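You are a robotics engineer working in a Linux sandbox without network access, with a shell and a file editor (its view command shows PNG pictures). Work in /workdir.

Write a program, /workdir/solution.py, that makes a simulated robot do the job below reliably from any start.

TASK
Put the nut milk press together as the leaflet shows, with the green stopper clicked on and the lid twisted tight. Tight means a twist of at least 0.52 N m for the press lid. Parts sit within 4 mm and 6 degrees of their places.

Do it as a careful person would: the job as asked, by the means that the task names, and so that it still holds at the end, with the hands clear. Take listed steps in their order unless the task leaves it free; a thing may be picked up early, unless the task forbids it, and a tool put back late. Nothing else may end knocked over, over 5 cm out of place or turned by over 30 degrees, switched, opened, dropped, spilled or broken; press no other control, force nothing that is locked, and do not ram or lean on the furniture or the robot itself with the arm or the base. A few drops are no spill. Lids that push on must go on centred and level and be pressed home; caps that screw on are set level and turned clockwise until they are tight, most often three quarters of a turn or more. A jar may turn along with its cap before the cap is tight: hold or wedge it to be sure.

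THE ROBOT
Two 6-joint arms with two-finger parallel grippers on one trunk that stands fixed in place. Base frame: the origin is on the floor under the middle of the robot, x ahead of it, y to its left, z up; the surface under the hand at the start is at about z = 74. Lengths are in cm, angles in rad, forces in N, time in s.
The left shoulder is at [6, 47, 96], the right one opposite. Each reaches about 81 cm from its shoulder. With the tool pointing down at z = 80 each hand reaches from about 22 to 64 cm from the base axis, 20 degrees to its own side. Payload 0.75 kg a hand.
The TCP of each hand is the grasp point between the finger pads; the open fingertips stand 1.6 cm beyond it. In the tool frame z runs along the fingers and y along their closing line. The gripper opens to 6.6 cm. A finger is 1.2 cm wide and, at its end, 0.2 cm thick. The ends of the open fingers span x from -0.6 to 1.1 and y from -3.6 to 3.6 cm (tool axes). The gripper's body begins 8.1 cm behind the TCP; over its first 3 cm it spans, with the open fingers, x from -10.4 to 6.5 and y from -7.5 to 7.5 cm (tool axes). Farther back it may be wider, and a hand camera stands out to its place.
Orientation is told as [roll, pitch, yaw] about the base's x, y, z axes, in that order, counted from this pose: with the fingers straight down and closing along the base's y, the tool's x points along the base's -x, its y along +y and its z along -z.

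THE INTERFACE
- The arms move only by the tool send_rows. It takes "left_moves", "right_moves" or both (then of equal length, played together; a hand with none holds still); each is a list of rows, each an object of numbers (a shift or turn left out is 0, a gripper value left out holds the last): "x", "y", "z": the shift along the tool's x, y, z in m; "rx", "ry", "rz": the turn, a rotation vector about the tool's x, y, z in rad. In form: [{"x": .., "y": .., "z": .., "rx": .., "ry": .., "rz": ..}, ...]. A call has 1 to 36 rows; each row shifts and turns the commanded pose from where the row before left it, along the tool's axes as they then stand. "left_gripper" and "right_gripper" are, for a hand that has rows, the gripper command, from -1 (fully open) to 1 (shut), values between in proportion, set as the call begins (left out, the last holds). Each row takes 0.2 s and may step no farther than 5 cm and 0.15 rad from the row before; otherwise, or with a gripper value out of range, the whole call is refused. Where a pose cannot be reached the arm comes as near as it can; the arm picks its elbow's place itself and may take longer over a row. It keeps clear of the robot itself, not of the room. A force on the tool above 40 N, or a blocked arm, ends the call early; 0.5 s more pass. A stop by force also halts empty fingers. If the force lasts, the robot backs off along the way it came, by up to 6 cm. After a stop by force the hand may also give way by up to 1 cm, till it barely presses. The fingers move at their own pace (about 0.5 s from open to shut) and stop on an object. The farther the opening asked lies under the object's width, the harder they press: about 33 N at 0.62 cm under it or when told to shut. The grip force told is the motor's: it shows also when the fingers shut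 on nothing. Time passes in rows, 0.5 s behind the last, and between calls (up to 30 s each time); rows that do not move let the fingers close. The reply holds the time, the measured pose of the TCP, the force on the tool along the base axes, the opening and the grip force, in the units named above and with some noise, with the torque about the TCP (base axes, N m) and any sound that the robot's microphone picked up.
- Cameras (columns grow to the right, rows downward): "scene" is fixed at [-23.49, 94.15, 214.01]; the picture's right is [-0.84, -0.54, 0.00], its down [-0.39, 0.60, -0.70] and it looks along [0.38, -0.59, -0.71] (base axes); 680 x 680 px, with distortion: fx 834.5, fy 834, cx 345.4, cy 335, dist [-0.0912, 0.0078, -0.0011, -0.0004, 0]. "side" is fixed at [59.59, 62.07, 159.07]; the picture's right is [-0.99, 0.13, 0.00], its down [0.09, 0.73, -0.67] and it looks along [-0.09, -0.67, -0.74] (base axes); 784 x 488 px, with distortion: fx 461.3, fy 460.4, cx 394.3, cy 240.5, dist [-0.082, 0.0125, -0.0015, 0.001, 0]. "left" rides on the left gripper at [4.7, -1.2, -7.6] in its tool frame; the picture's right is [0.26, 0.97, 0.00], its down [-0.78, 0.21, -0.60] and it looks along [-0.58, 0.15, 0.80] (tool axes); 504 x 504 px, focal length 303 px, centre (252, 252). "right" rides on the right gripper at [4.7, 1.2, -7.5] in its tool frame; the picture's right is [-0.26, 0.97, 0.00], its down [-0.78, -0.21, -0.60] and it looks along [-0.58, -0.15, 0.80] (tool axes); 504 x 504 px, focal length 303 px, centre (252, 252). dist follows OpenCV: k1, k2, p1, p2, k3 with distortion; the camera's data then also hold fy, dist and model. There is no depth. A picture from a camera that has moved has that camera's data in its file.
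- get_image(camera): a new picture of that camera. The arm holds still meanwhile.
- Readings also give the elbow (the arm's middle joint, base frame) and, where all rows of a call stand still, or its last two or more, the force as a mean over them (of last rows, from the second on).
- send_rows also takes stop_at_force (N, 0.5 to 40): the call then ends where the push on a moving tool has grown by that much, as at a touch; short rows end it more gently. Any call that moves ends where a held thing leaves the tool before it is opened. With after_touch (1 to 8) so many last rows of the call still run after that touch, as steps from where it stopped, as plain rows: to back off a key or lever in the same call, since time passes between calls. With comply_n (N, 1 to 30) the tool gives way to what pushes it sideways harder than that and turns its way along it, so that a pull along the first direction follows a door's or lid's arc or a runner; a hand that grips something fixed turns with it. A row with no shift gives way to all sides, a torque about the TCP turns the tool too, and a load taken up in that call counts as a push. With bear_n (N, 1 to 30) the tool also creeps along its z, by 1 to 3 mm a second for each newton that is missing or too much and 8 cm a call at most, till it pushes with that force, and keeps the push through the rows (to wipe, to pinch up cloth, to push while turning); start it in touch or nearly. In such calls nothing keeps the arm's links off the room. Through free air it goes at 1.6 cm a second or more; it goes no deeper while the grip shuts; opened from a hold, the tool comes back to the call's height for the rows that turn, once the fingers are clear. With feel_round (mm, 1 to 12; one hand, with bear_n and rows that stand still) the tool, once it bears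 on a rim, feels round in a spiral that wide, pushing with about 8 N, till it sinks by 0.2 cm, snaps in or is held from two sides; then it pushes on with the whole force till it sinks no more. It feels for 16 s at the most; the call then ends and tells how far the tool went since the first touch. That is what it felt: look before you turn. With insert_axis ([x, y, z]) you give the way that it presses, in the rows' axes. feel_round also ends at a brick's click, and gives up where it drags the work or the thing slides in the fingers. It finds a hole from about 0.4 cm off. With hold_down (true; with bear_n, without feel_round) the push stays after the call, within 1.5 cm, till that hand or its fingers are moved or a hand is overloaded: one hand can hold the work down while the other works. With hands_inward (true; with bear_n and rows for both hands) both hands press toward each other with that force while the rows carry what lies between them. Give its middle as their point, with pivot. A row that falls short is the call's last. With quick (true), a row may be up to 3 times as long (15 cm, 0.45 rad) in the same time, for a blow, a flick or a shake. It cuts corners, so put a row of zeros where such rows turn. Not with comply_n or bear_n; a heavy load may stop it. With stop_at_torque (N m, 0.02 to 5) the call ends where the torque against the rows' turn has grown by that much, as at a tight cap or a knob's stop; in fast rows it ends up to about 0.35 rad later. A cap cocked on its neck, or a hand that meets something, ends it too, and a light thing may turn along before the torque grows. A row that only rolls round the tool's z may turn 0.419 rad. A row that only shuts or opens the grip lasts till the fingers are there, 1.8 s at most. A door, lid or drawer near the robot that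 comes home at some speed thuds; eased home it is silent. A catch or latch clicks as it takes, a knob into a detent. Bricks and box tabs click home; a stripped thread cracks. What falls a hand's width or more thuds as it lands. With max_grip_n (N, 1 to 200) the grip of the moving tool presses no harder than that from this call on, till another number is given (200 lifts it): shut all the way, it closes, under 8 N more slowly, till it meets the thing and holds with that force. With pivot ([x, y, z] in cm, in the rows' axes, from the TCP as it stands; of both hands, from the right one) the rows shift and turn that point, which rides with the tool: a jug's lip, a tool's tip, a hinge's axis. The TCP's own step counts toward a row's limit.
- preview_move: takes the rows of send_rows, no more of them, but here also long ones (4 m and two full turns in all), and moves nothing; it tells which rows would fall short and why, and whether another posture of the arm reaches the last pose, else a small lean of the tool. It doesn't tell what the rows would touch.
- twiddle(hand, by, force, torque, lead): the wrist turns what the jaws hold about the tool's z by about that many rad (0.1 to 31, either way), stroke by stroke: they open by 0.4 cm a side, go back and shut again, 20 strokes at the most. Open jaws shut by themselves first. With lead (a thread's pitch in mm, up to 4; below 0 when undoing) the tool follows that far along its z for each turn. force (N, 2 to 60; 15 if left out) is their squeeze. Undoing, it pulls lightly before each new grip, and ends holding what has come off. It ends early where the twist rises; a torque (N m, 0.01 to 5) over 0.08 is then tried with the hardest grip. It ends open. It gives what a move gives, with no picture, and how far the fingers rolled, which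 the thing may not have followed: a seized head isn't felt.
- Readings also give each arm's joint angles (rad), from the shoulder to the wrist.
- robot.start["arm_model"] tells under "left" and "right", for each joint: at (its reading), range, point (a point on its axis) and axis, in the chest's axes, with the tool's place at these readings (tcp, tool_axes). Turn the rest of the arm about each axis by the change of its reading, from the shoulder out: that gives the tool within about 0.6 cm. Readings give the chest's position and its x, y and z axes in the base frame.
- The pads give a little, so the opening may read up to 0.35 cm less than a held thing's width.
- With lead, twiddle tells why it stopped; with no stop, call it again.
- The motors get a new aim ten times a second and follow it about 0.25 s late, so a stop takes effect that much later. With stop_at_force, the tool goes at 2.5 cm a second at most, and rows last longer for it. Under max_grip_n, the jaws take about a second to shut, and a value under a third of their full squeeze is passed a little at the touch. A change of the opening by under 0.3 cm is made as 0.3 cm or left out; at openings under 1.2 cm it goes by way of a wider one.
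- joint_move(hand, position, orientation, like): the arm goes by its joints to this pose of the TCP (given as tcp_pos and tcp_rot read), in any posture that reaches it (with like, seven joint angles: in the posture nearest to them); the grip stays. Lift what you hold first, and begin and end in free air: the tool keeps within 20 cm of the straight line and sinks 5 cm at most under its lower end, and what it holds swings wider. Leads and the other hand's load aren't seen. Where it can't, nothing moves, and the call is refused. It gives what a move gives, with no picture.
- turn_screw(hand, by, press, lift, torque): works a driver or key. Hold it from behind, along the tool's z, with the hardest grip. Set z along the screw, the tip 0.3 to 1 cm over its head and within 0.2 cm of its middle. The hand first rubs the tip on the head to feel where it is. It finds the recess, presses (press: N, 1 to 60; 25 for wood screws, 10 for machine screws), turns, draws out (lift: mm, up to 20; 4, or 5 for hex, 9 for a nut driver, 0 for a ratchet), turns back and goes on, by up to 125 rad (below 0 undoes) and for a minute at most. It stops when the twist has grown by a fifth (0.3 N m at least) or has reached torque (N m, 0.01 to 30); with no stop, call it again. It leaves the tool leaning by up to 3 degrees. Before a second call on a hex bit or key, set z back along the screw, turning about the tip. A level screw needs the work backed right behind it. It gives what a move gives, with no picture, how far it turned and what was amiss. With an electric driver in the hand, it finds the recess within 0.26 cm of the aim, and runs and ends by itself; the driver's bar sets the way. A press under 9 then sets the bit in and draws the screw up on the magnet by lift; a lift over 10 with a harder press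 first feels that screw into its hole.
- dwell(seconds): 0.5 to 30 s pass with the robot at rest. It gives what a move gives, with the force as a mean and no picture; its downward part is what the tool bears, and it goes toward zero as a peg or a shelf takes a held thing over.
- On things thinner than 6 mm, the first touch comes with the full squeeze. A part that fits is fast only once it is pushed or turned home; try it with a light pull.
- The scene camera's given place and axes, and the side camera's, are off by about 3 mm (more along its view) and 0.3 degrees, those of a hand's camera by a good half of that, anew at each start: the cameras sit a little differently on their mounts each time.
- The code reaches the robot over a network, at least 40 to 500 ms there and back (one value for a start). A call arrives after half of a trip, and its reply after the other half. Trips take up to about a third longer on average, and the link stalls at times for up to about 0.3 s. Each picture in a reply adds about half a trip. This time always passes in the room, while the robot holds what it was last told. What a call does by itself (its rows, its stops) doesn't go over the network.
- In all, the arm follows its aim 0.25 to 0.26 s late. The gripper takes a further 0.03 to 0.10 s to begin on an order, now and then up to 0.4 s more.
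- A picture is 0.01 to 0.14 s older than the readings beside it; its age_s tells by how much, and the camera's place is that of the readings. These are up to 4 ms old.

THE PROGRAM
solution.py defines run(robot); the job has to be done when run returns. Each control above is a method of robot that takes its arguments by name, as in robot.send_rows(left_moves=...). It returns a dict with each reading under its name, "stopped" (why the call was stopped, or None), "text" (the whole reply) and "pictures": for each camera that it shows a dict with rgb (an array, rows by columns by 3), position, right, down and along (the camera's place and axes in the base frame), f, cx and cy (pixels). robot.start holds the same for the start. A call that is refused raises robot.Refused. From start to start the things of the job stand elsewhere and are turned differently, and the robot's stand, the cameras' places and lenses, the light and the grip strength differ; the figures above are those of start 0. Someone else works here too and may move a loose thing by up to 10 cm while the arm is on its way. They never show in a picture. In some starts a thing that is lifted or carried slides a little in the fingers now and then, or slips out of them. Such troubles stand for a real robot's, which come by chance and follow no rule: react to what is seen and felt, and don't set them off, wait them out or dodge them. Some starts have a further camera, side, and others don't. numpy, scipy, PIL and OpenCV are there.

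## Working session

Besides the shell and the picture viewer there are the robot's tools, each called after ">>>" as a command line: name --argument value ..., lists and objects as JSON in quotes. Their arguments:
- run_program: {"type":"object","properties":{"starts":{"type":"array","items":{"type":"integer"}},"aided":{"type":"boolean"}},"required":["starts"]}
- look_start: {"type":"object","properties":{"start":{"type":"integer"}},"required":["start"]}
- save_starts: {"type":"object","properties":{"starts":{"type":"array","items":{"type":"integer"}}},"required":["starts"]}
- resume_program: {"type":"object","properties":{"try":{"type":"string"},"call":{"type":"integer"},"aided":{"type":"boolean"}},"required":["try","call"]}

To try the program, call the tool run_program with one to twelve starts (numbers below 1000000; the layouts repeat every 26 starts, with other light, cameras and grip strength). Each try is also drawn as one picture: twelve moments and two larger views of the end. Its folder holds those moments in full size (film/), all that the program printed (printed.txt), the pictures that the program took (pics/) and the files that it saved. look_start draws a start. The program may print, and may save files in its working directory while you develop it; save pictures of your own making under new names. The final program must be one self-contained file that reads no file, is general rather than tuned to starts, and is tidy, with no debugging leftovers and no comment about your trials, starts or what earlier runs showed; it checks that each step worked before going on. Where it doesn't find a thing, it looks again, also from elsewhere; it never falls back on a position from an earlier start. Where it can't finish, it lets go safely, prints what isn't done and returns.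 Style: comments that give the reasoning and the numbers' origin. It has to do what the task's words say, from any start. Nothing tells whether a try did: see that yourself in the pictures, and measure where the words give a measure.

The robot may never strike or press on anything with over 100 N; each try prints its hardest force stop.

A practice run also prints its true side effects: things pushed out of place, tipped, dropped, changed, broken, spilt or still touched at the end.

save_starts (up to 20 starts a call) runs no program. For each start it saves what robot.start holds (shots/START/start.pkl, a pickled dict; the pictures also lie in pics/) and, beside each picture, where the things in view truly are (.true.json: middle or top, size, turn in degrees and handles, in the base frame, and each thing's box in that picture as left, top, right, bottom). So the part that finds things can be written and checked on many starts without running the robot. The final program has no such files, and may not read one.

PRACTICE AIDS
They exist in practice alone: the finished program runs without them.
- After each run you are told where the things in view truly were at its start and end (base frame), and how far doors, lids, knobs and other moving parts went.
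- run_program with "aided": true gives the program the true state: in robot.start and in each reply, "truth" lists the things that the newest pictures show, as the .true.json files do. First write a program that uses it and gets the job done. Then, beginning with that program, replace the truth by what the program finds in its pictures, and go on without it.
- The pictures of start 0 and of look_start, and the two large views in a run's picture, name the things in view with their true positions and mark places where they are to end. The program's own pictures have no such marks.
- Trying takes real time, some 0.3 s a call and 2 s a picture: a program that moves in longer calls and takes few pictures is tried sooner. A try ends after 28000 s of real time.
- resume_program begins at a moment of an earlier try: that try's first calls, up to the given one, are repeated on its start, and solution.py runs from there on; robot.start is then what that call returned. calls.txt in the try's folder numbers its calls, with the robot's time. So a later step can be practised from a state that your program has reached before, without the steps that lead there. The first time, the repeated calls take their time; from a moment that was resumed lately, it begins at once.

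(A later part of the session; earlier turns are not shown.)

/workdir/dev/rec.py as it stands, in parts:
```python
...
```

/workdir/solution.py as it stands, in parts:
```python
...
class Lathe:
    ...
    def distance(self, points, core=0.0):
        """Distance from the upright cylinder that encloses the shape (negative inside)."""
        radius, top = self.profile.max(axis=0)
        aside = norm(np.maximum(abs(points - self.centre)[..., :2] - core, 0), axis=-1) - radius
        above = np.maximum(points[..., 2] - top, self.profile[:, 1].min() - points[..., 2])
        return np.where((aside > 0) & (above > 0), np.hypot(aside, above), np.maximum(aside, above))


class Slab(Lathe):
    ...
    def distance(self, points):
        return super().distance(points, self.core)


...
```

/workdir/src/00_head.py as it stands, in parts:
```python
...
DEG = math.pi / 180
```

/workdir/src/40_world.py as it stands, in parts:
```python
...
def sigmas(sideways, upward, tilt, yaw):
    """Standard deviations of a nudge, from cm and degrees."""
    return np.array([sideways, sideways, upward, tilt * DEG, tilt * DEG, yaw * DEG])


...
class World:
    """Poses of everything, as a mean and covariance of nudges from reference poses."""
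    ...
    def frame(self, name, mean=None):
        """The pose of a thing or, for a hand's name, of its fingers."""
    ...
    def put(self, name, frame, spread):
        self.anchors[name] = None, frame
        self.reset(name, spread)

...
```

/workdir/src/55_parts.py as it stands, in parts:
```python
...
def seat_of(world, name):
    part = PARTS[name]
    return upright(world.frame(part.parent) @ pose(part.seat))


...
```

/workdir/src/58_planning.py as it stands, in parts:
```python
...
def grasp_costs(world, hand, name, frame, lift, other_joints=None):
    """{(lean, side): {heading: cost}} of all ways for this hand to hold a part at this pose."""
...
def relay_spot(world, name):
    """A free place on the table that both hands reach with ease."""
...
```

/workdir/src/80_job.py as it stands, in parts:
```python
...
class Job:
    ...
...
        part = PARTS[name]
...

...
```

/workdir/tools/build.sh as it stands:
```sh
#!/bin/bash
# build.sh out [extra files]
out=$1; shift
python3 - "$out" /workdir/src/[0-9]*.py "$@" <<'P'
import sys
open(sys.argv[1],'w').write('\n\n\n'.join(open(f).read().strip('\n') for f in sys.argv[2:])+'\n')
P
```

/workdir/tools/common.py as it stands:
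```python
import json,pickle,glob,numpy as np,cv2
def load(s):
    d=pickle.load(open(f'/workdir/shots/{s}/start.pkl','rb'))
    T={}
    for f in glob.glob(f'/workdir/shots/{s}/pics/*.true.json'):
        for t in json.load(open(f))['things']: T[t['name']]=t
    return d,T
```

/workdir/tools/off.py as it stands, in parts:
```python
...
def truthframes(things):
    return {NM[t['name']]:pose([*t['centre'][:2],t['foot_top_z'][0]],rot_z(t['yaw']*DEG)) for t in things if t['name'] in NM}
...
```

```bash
        onward = min(plan_carry(world, hand, name, spot, seat, lift, part.keyed).cost for hand in hands)
        for hand in HANDS:
            first = plan_carry(world, hand, name, start, spot, 3.0, part.keyed)
            options.append((first.cost + onward + 2, first, False))
    cost, carry, last = min(options, key=lambda option: option[0])
    if cost == np.inf:
        raise Trouble(f"no hand can get at the {name}")
    return carry, last


def viewpoint(world, hand, target, distance, other_joints):
    """A pose from which this hand's camera shows a point just beyond its fingertips."""
    room, mount = Room(world, hand, WIDE_OPEN, other_joints=other_joints), world.mounts[hand]
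    best = np.inf, None
    for extra, lean, swing in itertools.product((0, 4, 8, 14, 22), LEANS[:7:2], SWINGS[2:-2]):
        axes = leaning(world.arms[hand].bearing(target) + swing, lean)
        tool = pose(target - axes @ apply(mount, (distance + extra) * unit(np.array([0, -0.25, 1]))), axes)
        cost = extra / 6 + abs(swing) + 2 * abs(lean - 30 * DEG)
        if cost < best[0]:
            cost += strain(world, hand, tool) + 2 * (5 - room.clearance(tool))
            best = min(best, (cost, tool), key=lambda option: option[0])
    if best[1] is None:
        raise Trouble(f"the {hand} hand has nowhere to look from")
    return best[1]


def eased(count):
    """Shares of a way that start and end gently."""
    share = np.arange(1, count + 1) / count
    return share - 0.6 * np.sin(2 * math.pi * share) / (2 * math.pi)


def straight(arm, start, end, pace):
    """Joint readings along the tool's straight way, about pace cm to a row."""
    origin = arm.forward(start)
    change = difference(arm.forward(end), origin)
    count = math.ceil(max(norm(change[:3]), 25 * norm(change[3:]), 0.01) / pace)
    return [arm.joints(nudged(origin, share * change)) for share in eased(count)]


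def route(world, hand, start, end):
    """The lowest way up, across and down that keeps 2.5 cm from everything.

    Across, the joints turn evenly, which keeps the arm within its reach and off
    its singularities. Near the ends the way may be as tight as they are.
    """
    arm = world.arms[hand]
    room = Room(world, hand, world.openings[hand], other_joints=world.joints[OTHER[hand]])
    ends = [arm.forward(joints) for joints in (start, end)]
    true_ends = [world.tool(hand, joints=joints) for joints in (start, end)]
    tight = [room.clearance(tool) - 0.4 for tool in true_ends]
    best = -np.inf, None
    for level in min(tool[2, 3] for tool in ends) + np.arange(0, 34, 3):
        over = [arm.joints(shifted(tool, max(0, level - tool[2, 3]) * UP)) for tool in ends]
        count = math.ceil(max(norm(ends[0][:3, 3] - ends[1][:3, 3]) / 3, abs(over[1] - over[0]).max() / 0.1, 2))
        path = ((straight(arm, start, over[0], 2.0) if level > ends[0][2, 3] else [])
                + [over[0] + share * (over[1] - over[0]) for share in eased(count)]
                + (straight(arm, over[1], end, 1.5) if level > ends[1][2, 3] else []))
        spare = np.inf
        for joints in path:
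            tool = world.tool(hand, joints=joints)
            needed = min(2.5, *(gap + 0.3 * norm(tool[:2, 3] - at[:2, 3]) for gap, at in zip(tight, true_ends)))
            spare = min(spare, room.clearance(tool) - needed)
            if spare < best[0]:
                break
        if spare >= 0:
            return path
        best = max(best, (spare + 0.05, path), key=lambda option: option[0]) if spare > best[0] else best
    if best[0] < -1.5:
        raise Trouble(f"the {hand} arm has no free way")
    return best[1]
E
cat > src/60_motion.py <<'E'
# ---------------------------------------------------------------------------
# Moving soft, sticky joints to where they are wanted
# ---------------------------------------------------------------------------

# Measured on this arm: the joints' stiffness in N m/rad, and the turn within
# which a joint that reverses has taken up its friction again.
STIFFNESS = np.array([45.0, 400.0, 150.0, 35.0, 40.0, 9.0])
TAKE_UP = np.array([0.04, 0.2, 0.5, 0.3, 0.3, 0.3]) * DEG


def lag(arm, joints, rising):
    """Reading minus command of each joint; rising is 1 after a turn up, 0 after one down.

    Measured in free air. The shoulder's sag and friction grow with the hand's lever.
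    """
    points, _, tool = arm.chain(joints)
    lever = norm(((points[3] + tool[:3, 3]) / 2 - arm.shoulder)[:2])
    up = np.array([-0.14, 0.0161 * lever - 0.49, 0.0, -0.1, -0.2, -0.1])
    down = np.array([0.14, 0.0519 * lever - 0.5, 1.0, 0.1, 0.3, 0.1])
    return DEG * (down + rising * (up - down))


class Drive:
    """Sends rows. They count from the last command, so that is kept track of here."""

    def __init__(self, robot, world):
        self.robot, self.world, self.reply = robot, world, robot.start
        self.command = {hand: read_pose(robot.start, hand) for hand in HANDS}
        self.aim = dict(world.joints)     # the readings that the command should bring about
        self.rising = {hand: np.full(6, 0.5) for hand in HANDS}
        self.clicks = 0

    def send(self, hand, commands, **options):
        """Step through these commanded poses; False if the robot ended the call early."""
        rows = []
        for command in commands:
            origin = self.command[hand]
            change = difference(command, origin)
            count = math.ceil(max(norm(change[:3]) / 4.9, norm(change[3:]) / 0.147, 0.5))
            for share in np.arange(1, count + 1) / count:
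                step = inverse(self.command[hand]) @ nudged(origin, share * change)
                rows.append(dict(zip(("x", "y", "z", "rx", "ry", "rz"),
                                     np.r_[step[:3, 3] / 100, rotvec(step)].tolist())))
                self.command[hand] = nudged(origin, share * change)
        for first in range(0, len(rows), 36):
            self.reply = self.robot.send_rows(**{hand + "_moves": rows[first:first + 36]}, **options)
            self.world.note(self.reply)
            self.clicks += "click" in self.reply["text"]
            if self.reply["stopped"] or "out of reach" in self.reply["text"]:
                # The robot then drops the rest of the command and holds where it is.
                arm, joints = self.world.arms[hand], self.world.joints[hand]
                self.aim[hand], self.rising[hand] = joints, np.full(6, 0.5)
                self.command[hand] = arm.forward(joints - lag(arm, joints, 0.5))
                return False
        return True

    def follow(self, hand, path, wrench=np.zeros(6), **options):
        """Bring the readings along a path, with the tool exerting a wrench (N, N m)."""
        arm, commands = self.world.arms[hand], []
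        for joints in path:
            turn = joints - self.aim[hand]
            self.aim[hand], self.rising[hand] = joints, np.clip(self.rising[hand] + turn / TAKE_UP, 0, 1)
            wind_up = (wrench * [0.01, 0.01, 0.01, 1, 1, 1]) @ arm.jacobian(joints) / STIFFNESS
            commands.append(arm.forward(joints - lag(arm, joints, self.rising[hand]) + wind_up))
        return self.send(hand, commands, **options)

    def line(self, hand, tool, pace=1.0, **options):
        arm, end = self.world.arms[hand], self.world.joints_for(hand, tool)
        return self.follow(hand, straight(arm, self.aim[hand], end, pace), **options)

    def learn(self, hand):
        """After a move in free air, book what it missed by, so that the next makes up for it."""
        arm, joints = self.world.arms[hand], self.world.joints[hand]
        miss = difference(arm.forward(joints), arm.forward(self.aim[hand]))
        self.command[hand] = nudged(self.command[hand], 0.8 * miss)     # the rest is tremor
        # Only the waist's friction matters sideways, so only it is reversed for a correction.
        self.aim[hand] = np.r_[joints[0], self.aim[hand][1:]]

    def glide(self, hand, tool, pace=1.0):
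        """Go straight through free air."""
        if not self.line(hand, tool, pace):
            raise Trouble(f"the {hand} arm was held up")
        self.learn(hand)

    def travel(self, hand, tool):
        """Go anywhere, over whatever is in the way."""
        if not self.follow(hand, route(self.world, hand, self.aim[hand], self.world.joints_for(hand, tool))):
            raise Trouble(f"the {hand} arm was held up on its way")
        self.learn(hand)

    def settle(self, hand, tool, point=PAD, within=0.07):
        """Glide and correct till a point in the tool's axes is plumb over its place."""
        for _ in range(5):
            self.glide(hand, tool, 0.7)
            miss = apply(self.world.tool(hand), point) - apply(tool, point)
            if norm(miss[:2]) < within and abs(miss[2]) < 0.25:
                break

    def grip(self, hand, opening):
        """Set the opening (0 shuts with full force) and tell what it came to."""
        value = float(np.clip(1 - 2 * opening / WIDE_OPEN, -1, 1))
        self.send(hand, [self.command[hand]], **{hand + "_gripper": value})
        return self.world.openings[hand]

    def push(self, hand, newtons):
        """Bear straight down from where the hand is aimed, raising the force by 2 N to a row."""
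        origin, arm, joints = self.command[hand], self.world.arms[hand], self.aim[hand]
        torques = -0.01 * newtons * arm.jacobian(joints)[2]
        self.rising[hand] = np.clip(self.rising[hand] + torques / STIFFNESS / TAKE_UP, 0, 1)
        change = difference(arm.forward(joints - lag(arm, joints, self.rising[hand]) + torques / STIFFNESS), origin)
        return self.send(hand, [nudged(origin, share * change) for share in eased(1 + int(norm(change[:3]) / 0.4))])
E
cat > src/70_eyes.py <<'E'
# ---------------------------------------------------------------------------
# Looking: keeping the belief true to what the cameras show
# ---------------------------------------------------------------------------


class Eyes:
    def __init__(self, robot, world):
        self.robot, self.world = robot, world

    def look(self, *cameras):
        views = [View(name, self.robot.get_image(camera=name)["pictures"][name]) for name in cameras]
        for view in views:
            if view.name in HANDS:     # the joints creep on a little after a move
                self.world.note_pose(view.name, view.told @ inverse(self.world.mounts[view.name]))
        for view in views:
            self.world.mask(view)
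        return views

    def refine(self, views, name, spread):
        """Measure a thing that may have shifted by about spread; tells how well it was seen.

        All else in view is fitted along with it, which tells where the cameras are.
        """
        world = self.world
        others = [other for other in world.anchors if other != name
                  and norm(world.frame(other)[:2, 3] - world.frame(name)[:2, 3]) < 24]
        trial = world.fork()
        trial.loosen(name, spread)
        prior = trial.fork()
        trial.fit(views, others, reaches=(7.0, 3.0))
        trial.fit(views, [name], trial.scan(views, [name]), reaches=(5.0, 3.0))
        shares = trial.supports(views, [name, *others])
        good = [key for key, share in shares.items() if share > 0.7 * SEEN]
        if name in good:
            world.adopt(prior)
            world.fit(views, good, trial.mean, reaches=(2.5,))
        else:
            world.fit(views, good)
        return shares.get(name, 0.0)

    def search(self, views, name, areas):
        """Look for a part anywhere in these areas; tells whether it was found."""
        share, trial = find_part(self.world, views, name, areas)
        if share > SEEN:
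            self.world.adopt(trial)
        return share > SEEN
E
cat > src/80_job.py <<'E'
# ---------------------------------------------------------------------------
# The job
# ---------------------------------------------------------------------------

# Bold shapes first: a place that one of them takes is not offered to the faint ones.
SEARCH_ORDER = ("strainer", "cage", "pulp cup", "stopper", "pusher", "auger", "milk cup", "bowl", "lid")


def around(spot, reach):
    return np.maximum(spot[:2] - reach, TABLE_AREA[0]), np.minimum(spot[:2] + reach, TABLE_AREA[1])


class Job:
    def __init__(self, robot):
        self.world = World(robot.start)
        self.drive, self.eyes = Drive(robot, self.world), Eyes(robot, self.world)
        self.done = []

    # -- looking round ------------------------------------------------------

    def rest(self, hand):
        """Draw back to the hand's own side, where it hides nothing from the cameras."""
        shoulder = self.world.arms[hand].shoulder
        heading = -math.copysign(25 * DEG, shoulder[1])
        self.drive.travel(hand, pose(shoulder + rot_z(heading) @ [25, 0, 4], leaning(heading, 20 * DEG)))

    def watch(self, hand, target, distance, other_tool=None):
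        other = OTHER[hand]
        joints = self.world.joints[other] if other_tool is None else self.world.joints_for(other, other_tool)
        tool = viewpoint(self.world, hand, target, distance, joints)
        if norm(difference(tool, self.world.tool(hand)) * [1, 1, 1, 20, 20, 20]) > 2.5:
            self.drive.travel(hand, tool)
        if self.world.openings[hand] < WIDE_OPEN - 0.3:
            self.drive.grip(hand, WIDE_OPEN)

    def make_room(self, hand, spot):
        if norm(self.world.tool(OTHER[hand])[:2, 3] - spot[:2]) < 26:
            self.rest(OTHER[hand])

    def survey(self):
        world = self.world
        for hand in sorted(HANDS, key=lambda key: -abs(world.tool(key)[1, 3])):
            self.rest(hand)
        fixed, own = self.eyes.look(*world.fixed_cameras), self.eyes.look(*HANDS)
        world.fit(own, [], reaches=(22.0, 12.0, 6.0, 3.0))     # the fingers show how the cameras sit
        for _ in range(2):
            find_fixtures(world, fixed + own)
        if world.anchors.keys() != set(FIXTURES):
            raise Trouble("the base and its trays are not in sight")
        for hand in HANDS:
            self.watch(hand, world.frame(hand + " tray")[:3, 3], 36)
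        own = self.eyes.look(*HANDS)
        for view in own:
            align_view(world, view)
        trays = [around(world.frame(name)[:3, 3], 15) for name in FIXTURES[1:]]
        for name in SEARCH_ORDER:
            self.eyes.search(fixed + own, name, trays)

    def find(self, name, hand):
        """Make sure of a loose part's place; tells whether it is still about where it was."""
        world, before = self.world, self.world.frame(name)
        views = self.eyes.look(hand)
        if self.eyes.refine(views, name, sigmas(0.25, 0.03, 0.1, 2.0 * PARTS[name].keyed)) < SEEN:
            views += self.eyes.look(*world.fixed_cameras)
            if not self.eyes.search(views, name, [around(before[:3, 3], 12)]):
                raise Trouble(f"the {name} is not where it was")
        return norm(difference(world.frame(name), before) * [1, 1, 1, 8, 8, 8 * PARTS[name].keyed]) < 1.5

    # -- taking and giving --------------------------------------------------

    def stand_off(self, tool):
        """A pose from which the hand's camera shows all of what the fingers have at this one."""
        return shifted(tool, 6 * UP - 7 * np.cross(tool[:3, 1], UP))

    def close_on(self, name, hand, tool):
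        """Come down over a part and shut the fingers on it."""
        part = PARTS[name]
        self.drive.settle(hand, shifted(tool, (top_of(name) - part.height + 1.2) * UP), within=0.12)
        self.drive.settle(hand, tool, within=0.2)
        if abs(self.drive.grip(hand, 0) - part.width + 0.1) > 0.45:
            raise Trouble(f"the fingers missed the {name}")

    def take(self, name, carry):
        """Pick a part up; False if it turns out to have been moved."""
        world, hand, part = self.world, carry.hand, PARTS[name]

        def grasp():
            return grasp_pose(name, world.frame(name), carry.heading, carry.lean, carry.side)

        self.make_room(hand, world.frame(name)[:3, 3])
        self.drive.travel(hand, self.stand_off(grasp()))
        if not self.find(name, hand):
            return False
        self.drive.grip(hand, gape_for(name))
        self.drive.travel(hand, shifted(grasp(), (top_of(name) - part.height + 2.5) * UP))
        if not self.find(name, hand):
            return False
        self.close_on(name, hand, grasp())
        world.hand_over(name, hand)
        self.drive.glide(hand, shifted(world.tool(hand), 3 * UP))
        self.check_hold(name, [hand], sigmas(0.25, 0.25, 3.0, 1.5))
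        return True

    def check_hold(self, name, cameras, spread):
        if self.eyes.refine(self.eyes.look(*cameras), name, spread) < 0.7 * SEEN:
            raise Trouble(f"the {name} is not in the hand as it should be")

    def tool_for(self, name, hand, frame):
        """The tool's pose that puts the part in the hand at this pose."""
        return frame @ inverse(self.world.frame(name)) @ self.world.tool(hand)

    def hover(self, name, hand, frame, height, within=0.07):
        foot = (inverse(self.world.tool(hand)) @ self.world.frame(name))[:3, 3]
        self.drive.settle(hand, self.tool_for(name, hand, shifted(frame, height * UP)), foot, within)

    def let_go(self, name, hand):
        part = PARTS[name]
        self.world.hand_over(name, None)
        self.drive.grip(hand, max(1.3, min(WIDE_OPEN, part.width + 1.0)))
        tool = self.world.tool(hand)
        self.drive.glide(hand, shifted(tool, (top_of(name) - part.height + 2.5) * UP))
        self.drive.travel(hand, self.stand_off(tool))
        self.drive.grip(hand, WIDE_OPEN)

    def set_down(self, name, hand, spot):
        self.make_room(hand, spot[:3, 3])
        self.drive.travel(hand, self.tool_for(name, hand, shifted(spot, 2.5 * UP)))
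        self.check_hold(name, [hand], sigmas(0.2, 0.2, 2.0, 1.0))
        self.hover(name, hand, spot, 0.8, 0.3)
        self.drive.line(hand, self.tool_for(name, hand, shifted(spot, -0.1 * UP)), 0.3)
        self.let_go(name, hand)
        self.world.put(name, spot, sigmas(0.3, 0.03, 0.1, 2.0 * PARTS[name].keyed))

    def line_up(self, name, carry):
        """Bring a part over its seat, watched from two sides; gives the seat in the part's turn."""
        world, hand, part = self.world, carry.hand, PARTS[name]

        def seat():
            found = seat_of(world, name)
            return found if part.keyed else pose(found[:3, 3], carry.goal[:3, :3])

        over = self.tool_for(name, hand, shifted(seat(), (part.clear + HOVER) * UP))
        self.watch(OTHER[hand], seat()[:3, 3] + (part.clear + 1) * UP, 22, over)
        self.drive.travel(hand, over)
        self.check_hold(name, HANDS, sigmas(0.2, 0.2, 2.0, 1.0))
        self.hover(name, hand, seat(), part.clear + 0.6, 0.2)
        self.check_hold(name, HANDS, sigmas(0.05, 0.05, 0.5, 0.3))
        return seat()

    def insert(self, name, hand, seat):
        part = PARTS[name]
        self.hover(name, hand, seat, part.clear + 0.4)
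        if part.mouth < part.clear:
            self.hover(name, hand, seat, part.mouth + 0.4)
        self.drive.line(hand, self.tool_for(name, hand, shifted(seat, (part.drop - 0.15) * UP)), 0.4)
        return self.world.frame(name)[2, 3] - seat[2, 3] - part.drop

    def check_seat(self, name, seat):
        world = self.world
        world.put(name, seat, sigmas(0.05, 0.05, 0.3, 0.1))
        share = self.eyes.refine(self.eyes.look(*HANDS), name, sigmas(0.15, 0.3, 2.0, 2.0 * PARTS[name].keyed))
        miss = difference(world.frame(name), seat)
        print(name, "seat", round(share, 2), miss[:3], miss[3:] / DEG)

    # -- the steps that take more than setting a part in --------------------

    def hold_bowl(self, hand):
        """Pin the bowl down opposite the milk spout, where a push on the stopper would lift it."""
        world, bowl = self.world, self.world.frame("bowl")
        options = []
        for (lean, side), costs in grasp_costs(world, hand, "bowl", bowl, 3.5, world.joints[OTHER[hand]]).items():
            for heading, cost in costs.items():
                tool = grasp_pose("bowl", bowl, heading, lean, side)
                options.append((cost + apply(inverse(bowl) @ tool, PAD)[0], tool))
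        if not options:
            raise Trouble("the bowl cannot be held")
        tool = min(options, key=lambda option: option[0])[1]
        self.drive.grip(hand, gape_for("bowl"))
        self.drive.travel(hand, shifted(tool, 3.8 * UP))
        self.close_on("bowl", hand, tool)
        self.drive.push(hand, 8)

    def click_stopper(self, hand, seat):
        self.hold_bowl(OTHER[hand])
        views = self.eyes.look(*HANDS)
        self.eyes.refine(views, "bowl", sigmas(0.08, 0.03, 0.3, 1.5))
        seat = pose(seat_of(self.world, "stopper")[:3, 3], seat[:3, :3])
        clicks = self.drive.clicks
        print("short", self.insert("stopper", hand, seat))
        for newtons in (4, 8, 12, 16, 20, 25, 30):
            self.drive.push(hand, newtons)
            print(newtons, self.drive.reply[hand + "_force"], self.world.frame("stopper")[:3, 3] - seat[:3, 3])
            if self.drive.clicks > clicks:
                break
        self.drive.push(hand, 0)
        self.let_go("stopper", hand)
        self.drive.push(OTHER[hand], 0)
        self.let_go("bowl", OTHER[hand])
        self.world.loosen("bowl", sigmas(0.08, 0.03, 0.3, 1.5))

    def twist_lid(self, hand):
        world, drive = self.world, self.drive
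        lid = upright(world.frame("lid"))
        costs = grasp_costs(world, hand, "lid", lid, 3.0)
        (lean, side), headings = min(costs.items(), key=lambda item: np.mean(list(item[1].values())) - 0.4 * len(item[1]))
        first, last = max(headings), min(headings)
        print("twist", lean / DEG, first / DEG, last / DEG)
        drive.travel(hand, shifted(grasp_pose("lid", lid, first, lean, side), 4.3 * UP))
        for stroke in range(8):
            self.close_on("lid", hand, grasp_pose("lid", lid, first, lean, side))
            tight = False
            for heading in np.arange(first - 15 * DEG, last - 0.01, -15 * DEG):
                path = [world.joints_for(hand, grasp_pose("lid", lid, heading + back * DEG, lean, side))
                        for back in (12, 9, 6, 3, 0)]
                drive.follow(hand, path, np.array([0, 0, -4.0, 0, 0, 0]))
                print(stroke, round(heading / DEG), drive.reply[hand + "_torque"], drive.reply[hand + "_force"])
                tight = drive.reply[hand + "_torque"][2] > 0.8
                if tight:
                    break
            drive.follow(hand, [world.joints[hand]] * 2)
            if tight:
                break
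            drive.grip(hand, WIDE_OPEN)
            drive.glide(hand, shifted(world.tool(hand), 3.5 * UP))
            drive.follow(hand, [world.joints_for(hand, shifted(grasp_pose("lid", lid, heading, lean, side), 3.5 * UP))
                                for heading in np.linspace(last, first, 16)])
        self.let_go("lid", hand)

    def fit(self, name):
        while True:
            carry, last = plan_delivery(self.world, name, ("right",) if name == "stopper" else HANDS)
            if not self.take(name, carry):
                continue
            if last:
                break
            self.set_down(name, carry.hand, carry.goal)
        seat = self.line_up(name, carry)
        if name == "stopper":
            self.click_stopper(carry.hand, seat)
        else:
            print("short", self.insert(name, carry.hand, seat))
            self.let_go(name, carry.hand)
        self.check_seat(name, seat)
        if name == "lid":
            self.twist_lid(min(HANDS, key=lambda key: norm(self.world.arms[key].shoulder - seat[:3, 3])))
            self.check_seat(name, seat)

    def run(self):
        if not self.world.anchors:
            self.survey()
        for name in PARTS:
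            if name not in self.done:
                self.fit(name)
                self.done.append(name)
        for hand in HANDS:
            self.rest(hand)


def run(robot):
    Job(robot).run()
E
cat > dev/rec.py <<'E'
# ---- development only: recorder, tracing, checkpoints
import pickle, time, traceback, os, sys, json
np.set_printoptions(suppress=True, linewidth=200, precision=2)
NM={'milk cup':'milk cup','pulp cup':'pulp cup','press bowl':'bowl','wiper cage':'cage','cone strainer':'strainer','auger':'auger','pusher':'pusher','spout stopper':'stopper','press lid':'lid','milk press motor base':'base'}
CFG=json.load(open('/workdir/dev/cfg.json'))
_print=print; _trace=open('trace.txt','w')
def print(*a,**k): _print(*a,**k,file=_trace,flush=True)
class Rec:
    def __init__(s,robot): s.r=robot; s.start=robot.start; s.Refused=robot.Refused; s.n=0; s.log=[]; s.truth={}; s.t=0; s.keys=set(robot.start); s.spent=0
    def __getattr__(s,k):
        def f(**a):
            t=time.time(); r=getattr(s.r,k)(**a); s.n+=1; s.spent+=time.time()-t
            s.log.append((k,a,{x:y for x,y in r.items() if x!='pictures'})); s.t=r.get('time',s.t)
            if k=='get_image':
                for t in r.get('truth',[]):
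                    if t['name'] in NM: s.truth[NM[t['name']]]=t
            odd=[f'{x}: {r[x]}'[:160] for x in r if x not in s.keys and 'joints allow' not in x and 'mean force' not in x and k!='get_image']
            if odd or r['stopped']: print(f'   !! call {s.n}',r['stopped'],odd)
            return r
        return f
def centre(w,n): return apply(w.frame(n),[0,0,top_of(n)/2])
def terr(w,n):
    t=REC.truth.get(n)
    if t is None or n not in w.anchors: return ''
    f=w.frame(n); return f"{n}: err {centre(w,n)-t['centre']} tilt {tilt_of(f)/DEG:.1f}/{t['tilt']}"+(f" yaw {yaw_of(f)/DEG:.1f}/{t['yaw']}" if n in('bowl','cage') else '')
def wstate(w): return copy.deepcopy({k:v for k,v in w.__dict__.items() if k!='arms'})
def traced(cls,name,after=None,before=None):
    f=getattr(cls,name)
    def g(self,*a,**k):
        if before: before(self,*a,**k)
        r=f(self,*a,**k)
        if after: after(self,r,*a,**k)
        return r
    setattr(cls,name,g)
LOOKS=[]; STATE={}
_vi=View.__init__
def _vinit(s,name,p): _vi(s,name,p); s.call=REC.n; s.meta={k:v for k,v in p.items() if k!='rgb'}
View.__init__=_vinit
def _b(s,*a,**k): STATE['w']=wstate(s.world)
def _a(kind):
    def f(s,r,views,name,*a,**k):
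        w=s.world; LOOKS.append(dict(kind=kind,call=REC.n,views=[(v.name,v.call,v.meta) for v in views],name=name,args=a,kw=k,before=STATE['w'],after=wstate(w),truth=copy.deepcopy(REC.truth),result=r))
        print(f'  [{REC.n} t{REC.t:.0f} L{len(LOOKS)-1}] {kind} {name} {float(r):.2f}',terr(w,name),'|',terr(w,PARTS[name].parent) if len(views)>1 and kind=='refine' and name in PARTS else '')
    return f
traced(Eyes,'refine',_a('refine'),_b); traced(Eyes,'search',_a('search'),_b)
def _s(s,r,hand,tool,point=PAD,within=0.07): print(f'    [{REC.n}] settle x{REC.n-STATE["n"]}',apply(s.world.tool(hand),point)-apply(tool,point))
traced(Drive,'settle',_s,lambda s,*a,**k:STATE.update(n=REC.n))
traced(Drive,'grip',lambda s,r,hand,o,*a,**k: o==0 and print(f'    [{REC.n}] grip {hand} {r:.2f} F',s.reply[hand+'_gripper_force']))
_pd=plan_delivery
def plan_delivery(w,name,*a,**k):
    c,last=_pd(w,name,*a,**k); print(f' plan {name}: {c.hand} cost {c.cost:.1f} heading {c.heading/DEG:.0f} lean {c.lean/DEG:.0f} side {c.side} last {last}'); return c,last
def _ck(s,name):
    print(f'== {name} call {REC.n} t {REC.t:.0f} cpu {time.process_time():.0f}')
    pickle.dump(dict(start=REC.start,world=wstate(s.world),drive={k:v for k,v in s.drive.__dict__.items() if k not in('robot','world')},job={k:v for k,v in s.__dict__.items() if k not in('world','drive','eyes','robot')},truth=REC.truth,n=REC.n),open(f'ck_{name.replace(" ","")}.pkl','wb'))
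    if name==CFG.get('until'): raise KeyboardInterrupt
traced(Job,'fit',None,_ck)
def run(robot):
    global REC
    REC=Rec(robot); ck=None; t0=time.time()
    if robot.start.get('time',1)>0:
        ck=pickle.load(open(CFG['resume'],'rb')); REC.start=ck['start']; REC.keys=set(REC.start); REC.truth=ck['truth']; REC.n=ck['n']
    job=Job(REC)
    if ck: job.world.__dict__.update(ck['world']); job.drive.__dict__.update(ck['drive']); job.__dict__.update(ck['job'])
    job.done+=CFG.get('skip',[])
    try: job.run()
    except BaseException: print(traceback.format_exc()); _print(traceback.format_exc()[-300:])
    print(f'end call {REC.n} t {REC.t:.0f} cpu {time.process_time():.0f} wall {time.time()-t0:.0f} in calls {REC.spent:.0f}')
    pickle.dump(dict(start=REC.start,log=REC.log,looks=LOOKS),open('log.pkl','wb'))
E
echo '{}' > dev/cfg.json; python3 - <<'E'
import pickle
d=pickle.load(open('/workdir/shots/0/start.pkl','rb'))
print(d['arm_model']['left']['range'],d['arm_model']['right']['range']); print({k:v for k,v in d['pictures']['left'].items() if k!='rgb'})
E
export OMP_NUM_THREADS=1 OPENBLAS_NUM_THREADS=1; cat > /tmp/p1.py <<'E'
import sys; sys.path.insert(0,'/workdir/tools')
from off import *
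from common import load
for s in map(int,sys.argv[1:]):
    st,T=load(s); F=truthframes(T.values()); F['left tray']=F.pop('tray L',None); F['right tray']=F.pop('tray R',None)
    w=World(st); t=time.time()
    for n,f in F.items():
        if f is not None: w.put(n,f,sigmas(.1,.1,.1,.1))
    out=[]
    for n in PARTS:
        if n not in w.anchors: w.put(n,seat_of(w,n),sigmas(.1,.1,.1,.1)); continue
        for k in range(3):
            try: c,last=plan_delivery(w,n,('right',) if n=='stopper' else HANDS)
            except Trouble as e: out.append(str(e)); w.put(n,seat_of(w,n),sigmas(.1,.1,.1,.1)); break
            out.append(f'{n if k==0 else ">"} {c.hand[0]} {c.cost:.1f} h{c.heading/DEG:.0f} l{c.lean/DEG:.0f}'); w.put(n,c.goal,sigmas(.1,.1,.1,.1))
            if last: break
    print(s,F['base'][1,3],' | '.join(out),f'{time.time()-t:.0f}s')
E
python3 /tmp/p1.py 0 2 4 3 1
```

```text
[[-3.05433, 3.05433], [-1.81514, 1.22173], [0.0, 0.0], [0.03491, 3.10669], [-3.05433, 3.05433], [-1.8326, 2.19911], [-3.05433, 3.05433]] [[-3.05433, 3.05433], [-1.81514, 1.22173], [0.0, 0.0], [0.03491, 3.10669], [-3.05433, 3.05433], [-1.8326, 2.19911], [-3.05433, 3.05433]]
{'position': array([ 30.48,   0.26, 109.93]), 'right': array([-0.2498,  0.9681,  0.0164]), 'down': array([0.7831, 0.1921, 0.5914]), 'along': array([ 0.5694,  0.1607, -0.8062]), 'f': 302.9, 'cx': 252.0, 'cy': 252.0, 'age_s': 0.042}
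0 -7.0 pulp cup l 1.8 h15 l30 | milk cup r 0.5 h0 l10 | bowl l 0.6 h-60 l10 | > r 1.2 h60 l25 | no hand can get at the stopper | cage l 0.4 h-45 l10 | > r 1.6 h60 l25 | strainer r 1.7 h0 l30 | auger r 1.9 h15 l30 | lid r 2.2 h45 l30 | pusher r 2.8 h30 l35 9s
2 -2.0 pulp cup l 1.2 h-45 l20 | milk cup r 0.8 h30 l15 | bowl l 3.7 h-60 l40 | no hand can get at the stopper | cage l 4.2 h-60 l40 | strainer r 2.7 h0 l35 | auger r 3.2 h-15 l35 | lid r 3.3 h60 l40 | pusher r 4.1 h45 l40 7s
4 3.0 pulp cup l 0.7 h-30 l15 | milk cup r 1.5 h-30 l25 | bowl l 1.9 h-15 l30 | no hand can get at the stopper | cage l 2.8 h-60 l35 | strainer r 4.7 h45 l45 | auger r 5.2 h45 l45 | lid r 5.3 h60 l45 | pusher r 0.4 h15 l10 | > l 3.7 h-90 l40 9s
3 8.0 pulp cup l 0.5 h0 l10 | milk cup r 2.0 h-15 l30 | bowl l 1.3 h-15 l25 | stopper l 1.3 h-15 l10 | > r 5.4 h90 l35 | cage l 1.7 h-60 l25 | strainer r 0.9 h45 l20 | > l 1.5 h-60 l25 | auger r 0.6 h15 l15 | > l 1.8 h-75 l30 | lid r 0.4 h30 l10 | > l 1.9 h-90 l30 | pusher r 0.4 h15 l10 | > l 2.5 h-90 l35 13s
1 13.0 pulp cup l 0.5 h0 l10 | milk cup r 3.4 h60 l40 | bowl l 0.7 h0 l15 | stopper l 1.3 h-30 l10 | > r 7.4 h90 l40 | cage l 1.0 h0 l15 | strainer r 1.2 h45 l25 | > l 0.9 h-60 l20 | auger r 0.6 h15 l15 | > l 1.2 h-60 l25 | lid r 0.6 h30 l15 | > l 1.2 h-75 l25 | pusher r 0.6 h15 l15 | > l 1.7 h-75 l25 13s
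```

```bash
cd /workdir && export OMP_NUM_THREADS=1 OPENBLAS_NUM_THREADS=1; cat > /tmp/p2.py <<'E'
import sys; sys.path.insert(0,'/workdir/tools')
from off import *
from common import load
for s in map(int,sys.argv[1:]):
    st,T=load(s); F=truthframes(T.values()); F['left tray']=F.pop('tray L',None); F['right tray']=F.pop('tray R',None)
    w=World(st); t=time.time()
    for n,f in F.items():
        if f is not None: w.put(n,f,sigmas(.1,.1,.1,.1))
    for n in list(PARTS)[:3]: w.put(n,seat_of(w,n),sigmas(.1,.1,.1,.1))
    for h,f in (('left',w.frame('stopper')),('right',seat_of(w,'stopper')),('right',relay_spot(w,'stopper')),('left',relay_spot(w,'stopper'))):
        print(s,h,f[:3,3],{round(k[0]/DEG):{round(a/DEG):round(float(c),1) for a,c in v.items()} for k,v in grasp_costs(w,h,'stopper',f,3).items() if k[0]>.3})
E
python3 /tmp/p2.py 0
```

```text
0 left [54.5 13.7 74.4] {}
0 right [ 55.5  -15.9   85.73] {20: {0: 5.4, 15: 3.5, 30: 1.8, 45: 1.6, 60: 1.7, 75: 1.9, 90: 2.1}, 25: {15: 2.8, 30: 1.9, 45: 1.9, 60: 2.0, 75: 2.2, 90: 2.1}, 30: {15: 2.7, 30: 2.2, 45: 2.2, 60: 2.3, 75: 2.5, 90: 2.3}, 35: {15: 2.6, 30: 2.6, 45: 2.6, 60: 2.7, 75: 2.8, 90: 2.6}, 40: {15: 3.1, 30: 3.5, 45: 3.3, 60: 3.1, 75: 3.1, 90: 3.1}, 45: {0: 6.8, 15: 4.1, 45: 4.3, 60: 3.7, 75: 3.7, 90: 3.7}, 50: {0: 6.4, 15: 5.0, 45: 5.3, 60: 4.5, 75: 4.5, 90: 4.4}, 55: {0: 7.0, 15: 5.9, 45: 6.2, 60: 5.4, 75: 5.6, 90: 5.4}, 60: {0: 10.0, 60: 6.7, 75: 6.8, 90: 6.8}}
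0 right [37.5  -2.33 74.  ] {20: {0: 2.1, 15: 1.9, 30: 1.7, 45: 1.6, 60: 1.6, 75: 1.6, 90: 1.7, 105: 1.9, 120: 2.1}, 25: {0: 2.4, 15: 2.2, 30: 2.0, 45: 2.1, 60: 2.1, 75: 1.9, 90: 2.0, 105: 2.2, 120: 2.4}, 30: {0: 2.7, 15: 2.5, 30: 2.5, 45: 2.9, 60: 3.0, 75: 2.6, 90: 2.3, 105: 2.5, 120: 2.7}, 35: {0: 3.1, 15: 2.8, 30: 3.1, 75: 3.3, 90: 2.7, 105: 2.8, 120: 3.1}, 40: {0: 3.5, 15: 3.3, 30: 3.6, 75: 3.8, 90: 3.1, 105: 3.3, 120: 3.8}, 45: {0: 4.1, 15: 3.9, 30: 4.1, 75: 4.2, 90: 3.7, 105: 3.9, 120: 6.6}, 50: {0: 4.9, 15: 4.6, 90: 4.5, 105: 4.6}, 55: {0: 5.8, 15: 5.6, 90: 5.4, 105: 5.6}}
0 left [37.5  -2.33 74.  ] {20: {-120: 2.1, -105: 1.9, -90: 1.7, -75: 1.6, -60: 1.6, -45: 1.6, -30: 1.7, -15: 1.9, 0: 2.1}, 25: {-120: 2.4, -105: 2.2, -90: 2.0, -75: 1.9, -60: 1.9, -45: 1.9, -30: 2.0, -15: 2.2, 0: 2.4}, 30: {-120: 2.7, -105: 2.5, -90: 2.3, -75: 2.3, -60: 2.6, -45: 2.5, -30: 2.3, -15: 2.5, 0: 2.7}, 35: {-120: 3.1, -105: 2.8, -90: 2.7, -75: 3.1, -45: 3.3, -30: 2.7, -15: 2.8, 0: 3.1}, 40: {-120: 3.5, -105: 3.3, -90: 3.1, -75: 3.9, -30: 3.3, -15: 3.3, 0: 3.5}, 45: {-120: 4.1, -105: 3.9, -90: 3.7, -75: 4.4, -30: 3.9, -15: 3.9, 0: 4.1}, 50: {-120: 4.9, -105: 4.6, -90: 4.5, -30: 4.5, -15: 4.6, 0: 4.9}, 55: {-120: 5.8, -105: 5.6, -90: 5.4, -30: 5.4, -15: 5.6, 0: 5.8}}
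```

```bash
cd /workdir && cat > tools/sub.py <<'E'
def sub(f,a,b):
    f=f if '/' in f else __import__('glob').glob('/workdir/src/'+f+'*.py')[0]
    s=open(f).read(); assert s.count(a)==1,(f,s.count(a),a); open(f,'w').write(s.replace(a,b))
E
cat > tools/env.sh <<'E'
export OMP_NUM_THREADS=1 OPENBLAS_NUM_THREADS=1 PYTHONPATH=/workdir/tools PYTHONDONTWRITEBYTECODE=1
E
. tools/env.sh; python3 - <<'E'
from sub import sub
sub('20','''    def distance(self, points, core=0.0):
        """Distance from the upright cylinder that encloses the shape (negative inside)."""
        radius, top = self.profile.max(axis=0)
        aside = norm(np.maximum(abs(points - self.centre)[..., :2] - core, 0), axis=-1) - radius
''','''    def distance(self, points):
        """Distance from the upright cylinder that encloses the shape (negative inside)."""
        radius, top = self.profile.max(axis=0)
        aside = norm((points - self.centre)[..., :2], axis=-1) - radius
''')
sub('20','''        return super().distance(points, self.core)
''','''        """Distance from the rim or from the floor within it."""
        radius, top = self.profile.max(axis=0)
        aside = norm(np.maximum(abs(points[..., :2]) - self.core, 0), axis=-1) - radius
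        rim = np.maximum(abs(aside + 0.3) - 0.3, points[..., 2] - top)
        return np.minimum(rim, np.maximum(aside, points[..., 2] - self.profile[-1, 1]))
''')
sub('55','0.0, 0.0, 1.35, 1.76','0.0, 0.0, 1.45, 1.76')
E
python3 /tmp/p1.py 0 4; echo '{"until":"stopper"}' > dev/cfg.json; tools/build.sh solution.py dev/rec.py
```

```text
Traceback (most recent call last):
  File "/tmp/p1.py", line 2, in <module>
    from off import *
  File "/workdir/tools/off.py", line 3, in <module>
    import subprocess; subprocess.run(['/workdir/tools/build.sh','/tmp/sol_%d.py'%__import__('os').getpid()]); _f='/tmp/sol_%d.py'%__import__('os').getpid(); exec(compile(open(_f).read(),_f,'exec')); np.set_printoptions(suppress=True,linewidth=200,precision=2)
                                                                                                                                                              ~~~~^^^^^^^^^^^^^^^^^^^^^^^^^^^^^^^^^^^^
  File "/tmp/sol_2015.py", line 9, in <module>
    import cv2
ModuleNotFoundError: No module named 'cv2'
```

>>> run_program --starts '[4]' --aided true

```text
start 4: the program ran to its end; ended at 152 s after 107 calls; force stops 0; side effects: none; picture: runs/006_start4/film.png
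truly, at the start (base frame, cm): milk cup middle [42.2, -36.8, 78.2], turned -94.0 degrees; pulp cup middle [44.4, 40.5, 78.2], turned -88.0 degrees; press bowl middle [63.7, 32.7, 77.9], turned -88.0 degrees; wiper cage middle [47.8, 30.1, 77.4], turned -88.0 degrees; cone strainer middle [62.2, -23.7, 77.6], turned -94.0 degrees; auger middle [62.2, -37.2, 78.1], turned -94.0 degrees; pusher middle [52.2, -36.5, 77.7], turned -94.0 degrees; spout stopper middle [55.6, 22.9, 75.5], turned -88.0 degrees; press lid middle [48.6, -23.7, 77.8], turned -94.0 degrees; milk press motor base middle [55.5, 3.0, 80.6], turned -90.0 degrees; milk press parts tray middle [55.2, 32.4, 74.5], turned -88.0 degrees
truly, at the end (base frame, cm): milk cup middle [55.7, -7.2, 79.2], turned -4.0 degrees; pulp cup middle [55.7, 13.3, 79.2], turned -112.0 degrees; press bowl middle [55.5, 2.9, 87.5], turned -90.0 degrees; wiper cage middle [47.8, 30.1, 77.4], turned -88.0 degrees; cone strainer middle [62.2, -23.7, 77.6], turned -94.0 degrees; auger middle [62.2, -37.2, 78.1], turned -94.0 degrees; pusher middle [52.2, -36.5, 77.7], turned -94.0 degrees; spout stopper middle [55.6, 22.9, 75.5], turned -88.0 degrees; press lid middle [48.6, -23.7, 77.8], turned -94.0 degrees; milk press motor base middle [55.5, 3.0, 80.6], turned -90.0 degrees; milk press fittings tray middle [53.3, -29.1, 74.5], turned -94.0 degrees; milk press parts tray middle [55.2, 32.4, 74.5], turned -88.0 degrees; milk press leaflet middle [82.3, 3.5, 87.3], turned -90.0 degrees
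truly, parts that move: brown gift box lid flap turns from 90 (shut) to 0 (open) degrees: 0 at the start, 0 to 0 on the way, 0 at the end; brown gift box lid turns from 90 (shut) to 0 (open) degrees: 0 at the start, 0 to 0 on the way, 0 at the end; brown gift box right lid wing turns from 90 (shut) to 0 (open) degrees: 0 at the start, 0 to 0 on the way, 0 at the end; brown gift box left lid wing turns from 90 (shut) to 0 (open) degrees: 0 at the start, 0 to 0 on the way, 0 at the end
ame)
    ~~~~~~~~^^^^^^
  File "solution.py", line 1750, in g
    if before: before(self,*a,**k)
               ~~~~~~^^^^^^^^^^^^^
  File "solution.py", line 1775, in _ck
    if name==CFG.get('until'): raise KeyboardInterrupt
                               ^^^^^^^^^^^^^^^^^^^^^^^
KeyboardInterrupt
```

```bash
cd /workdir; cat $(ls -d runs/* | tail -1)/trace.txt
```

```text
  [10 t16 L0] search strainer 1.00 strainer: err [-0.19  0.13 -0.  ] tilt 0.0/0 | 
  [10 t16 L1] search cage 1.00 cage: err [-0.14  0.14 -0.  ] tilt 0.0/0 yaw -87.9/-88.0 | 
  [10 t16 L2] search pulp cup 1.00 pulp cup: err [-0.15  0.13  0.01] tilt 0.0/0 | 
  [10 t16 L3] search stopper 1.00 stopper: err [-0.14  0.16 -0.  ] tilt 0.0/0 | 
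  [10 t16 L4] search pusher 1.00 pusher: err [-0.1   0.03  0.01] tilt 0.0/0 | 
  [10 t16 L5] search auger 1.00 auger: err [-0.15  0.02  0.05] tilt 0.0/0 | 
  [10 t16 L6] search milk cup 1.00 milk cup: err [-0.22  0.04  0.  ] tilt 0.0/0 | 
  [10 t16 L7] search bowl 1.00 bowl: err [-0.1  0.2 -0. ] tilt 0.0/0 yaw -87.7/-88.0 | 
  [10 t16 L8] search lid 1.00 lid: err [-0.11  0.11 -0.02] tilt 0.0/0 | 
== pulp cup call 10 t 16 cpu 25
 plan pulp cup: left cost 0.7 heading -30 lean 15 side 1 last True
  [12 t38 L9] refine pulp cup 0.60 pulp cup: err [-0.09  0.14  0.02] tilt 0.0/0 | 
  [15 t41 L10] refine pulp cup 0.54 pulp cup: err [-0.11  0.13  0.03] tilt 0.1/0 | 
    [16] settle x1 [-0.02 -0.05  0.02]
    [17] settle x1 [-0.02  0.04  0.01]
    [18] grip left 5.54 F 32.8
  [20 t46 L11] refine pulp cup 0.54 pulp cup: err [-0.1   0.13  0.1 ] tilt 0.2/0 | 
  [24 t55 L12] refine pulp cup 0.65 pulp cup: err [-0.08  0.19  0.05] tilt 0.8/1 | base: err [-0.02  0.13 -0.  ] tilt 0.0/0
    [25] settle x1 [-0.08  0.04 -0.05]
  [27 t58 L13] refine pulp cup 0.65 pulp cup: err [-0.04  0.09  0.01] tilt 0.3/0 | base: err [-0.03  0.12 -0.  ] tilt 0.0/0
    [32] settle x5 [-0.19  0.09 -0.41]
short 0.4928803945757352
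  [39 t69 L14] refine pulp cup 0.82 pulp cup: err [-0.08  0.18  0.02] tilt 0.2/0 | base: err [-0.07  0.13 -0.  ] tilt 0.0/0
pulp cup seat 0.82 [ 0.14 -0.06  0.12] [-0.15  0.15  0.  ]
== milk cup call 39 t 69 cpu 30
 plan milk cup: right cost 1.5 heading -30 lean 25 side 1 last True
  [41 t74 L15] refine milk cup 0.46 milk cup: err [-0.19  0.08  0.02] tilt 0.1/0 | 
  [44 t76 L16] refine milk cup 0.56 milk cup: err [-0.16  0.11  0.02] tilt 0.1/0 | 
    [45] settle x1 [ 0.   -0.01 -0.15]
    [46] settle x1 [-0.1   0.02 -0.2 ]
    [47] grip right 5.58 F 32.5
  [49 t82 L17] refine milk cup 0.48 milk cup: err [-0.13  0.15  0.03] tilt 1.0/0 | 
  [54 t95 L18] refine milk cup 0.60 milk cup: err [-0.09  0.15  0.07] tilt 1.6/1 | base: err [-0.06  0.09 -0.  ] tilt 0.0/0
    [59] settle x5 [0.29 0.22 0.59]
  [61 t100 L19] refine milk cup 0.63 milk cup: err [-0.08  0.05  0.02] tilt 0.5/1 | base: err [-0.06  0.09 -0.  ] tilt 0.0/0
    [66] settle x5 [-0.17 -0.18 -0.65]
short 0.16693874947345932
  [73 t111 L20] refine milk cup 0.80 milk cup: err [-0.16 -0.04  0.06] tilt 0.8/0 | base: err [-0.08  0.09 -0.  ] tilt 0.0/0
milk cup seat 0.8 [0.09 0.01 0.17] [-0.79 -0.15  0.  ]
== bowl call 73 t 111 cpu 35
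 plan bowl: left cost 1.9 heading -15 lean 30 side 1 last True
  [75 t117 L21] refine bowl 0.58 bowl: err [-0.08  0.13  0.01] tilt 0.0/0 yaw -87.7/-88.0 | 
  [78 t120 L22] refine bowl 0.53 bowl: err [-0.09  0.14  0.02] tilt 0.1/0 yaw -87.8/-88.0 | 
    [79] settle x1 [-0.04 -0.06 -0.02]
    [80] settle x1 [ 0.01  0.01 -0.01]
    [81] grip left 0.31 F 32.9
  [83 t125 L23] refine bowl 0.60 bowl: err [-0.08  0.08  0.08] tilt 1.0/1 yaw -89.9/-90.0 | 
  [87 t132 L24] refine bowl 0.59 bowl: err [-0.11  0.1   0.06] tilt 0.6/1 yaw -90.0/-90.0 | base: err [-0.06  0.08 -0.  ] tilt 0.0/0
    [88] settle x1 [-0.07  0.11 -0.24]
  [90 t135 L25] refine bowl 0.64 bowl: err [-0.08  0.06  0.04] tilt 0.7/1 yaw -90.0/-90.0 | base: err [-0.06  0.08 -0.  ] tilt 0.0/0
    [95] settle x5 [-0.03  0.03 -0.26]
    [100] settle x5 [-0.01  0.05 -0.13]
short 0.39020000634008056
  [107 t152 L26] refine bowl 0.58 bowl: err [-0.12  0.11  0.03] tilt 0.2/0 yaw -90.0/-90.0 | base: err [-0.06  0.09 -0.  ] tilt 0.0/0
bowl seat 0.58 [-0.05 -0.07  0.  ] [ 0.02 -0.23 -0.08]
== stopper call 107 t 152 cpu 41
Traceback (most recent call last):
  File "solution.py", line 1785, in run
    try: job.run()
         ~~~~~~~^^
  File "solution.py", line 1711, in run
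    self.fit(name)
    ~~~~~~~~^^^^^^
  File "solution.py", line 1750, in g
    if before: before(self,*a,**k)
               ~~~~~~^^^^^^^^^^^^^
  File "solution.py", line 1775, in _ck
    if name==CFG.get('until'): raise KeyboardInterrupt
                               ^^^^^^^^^^^^^^^^^^^^^^^
KeyboardInterrupt

end call 107 t 152 cpu 41 wall 210 in calls 170
```

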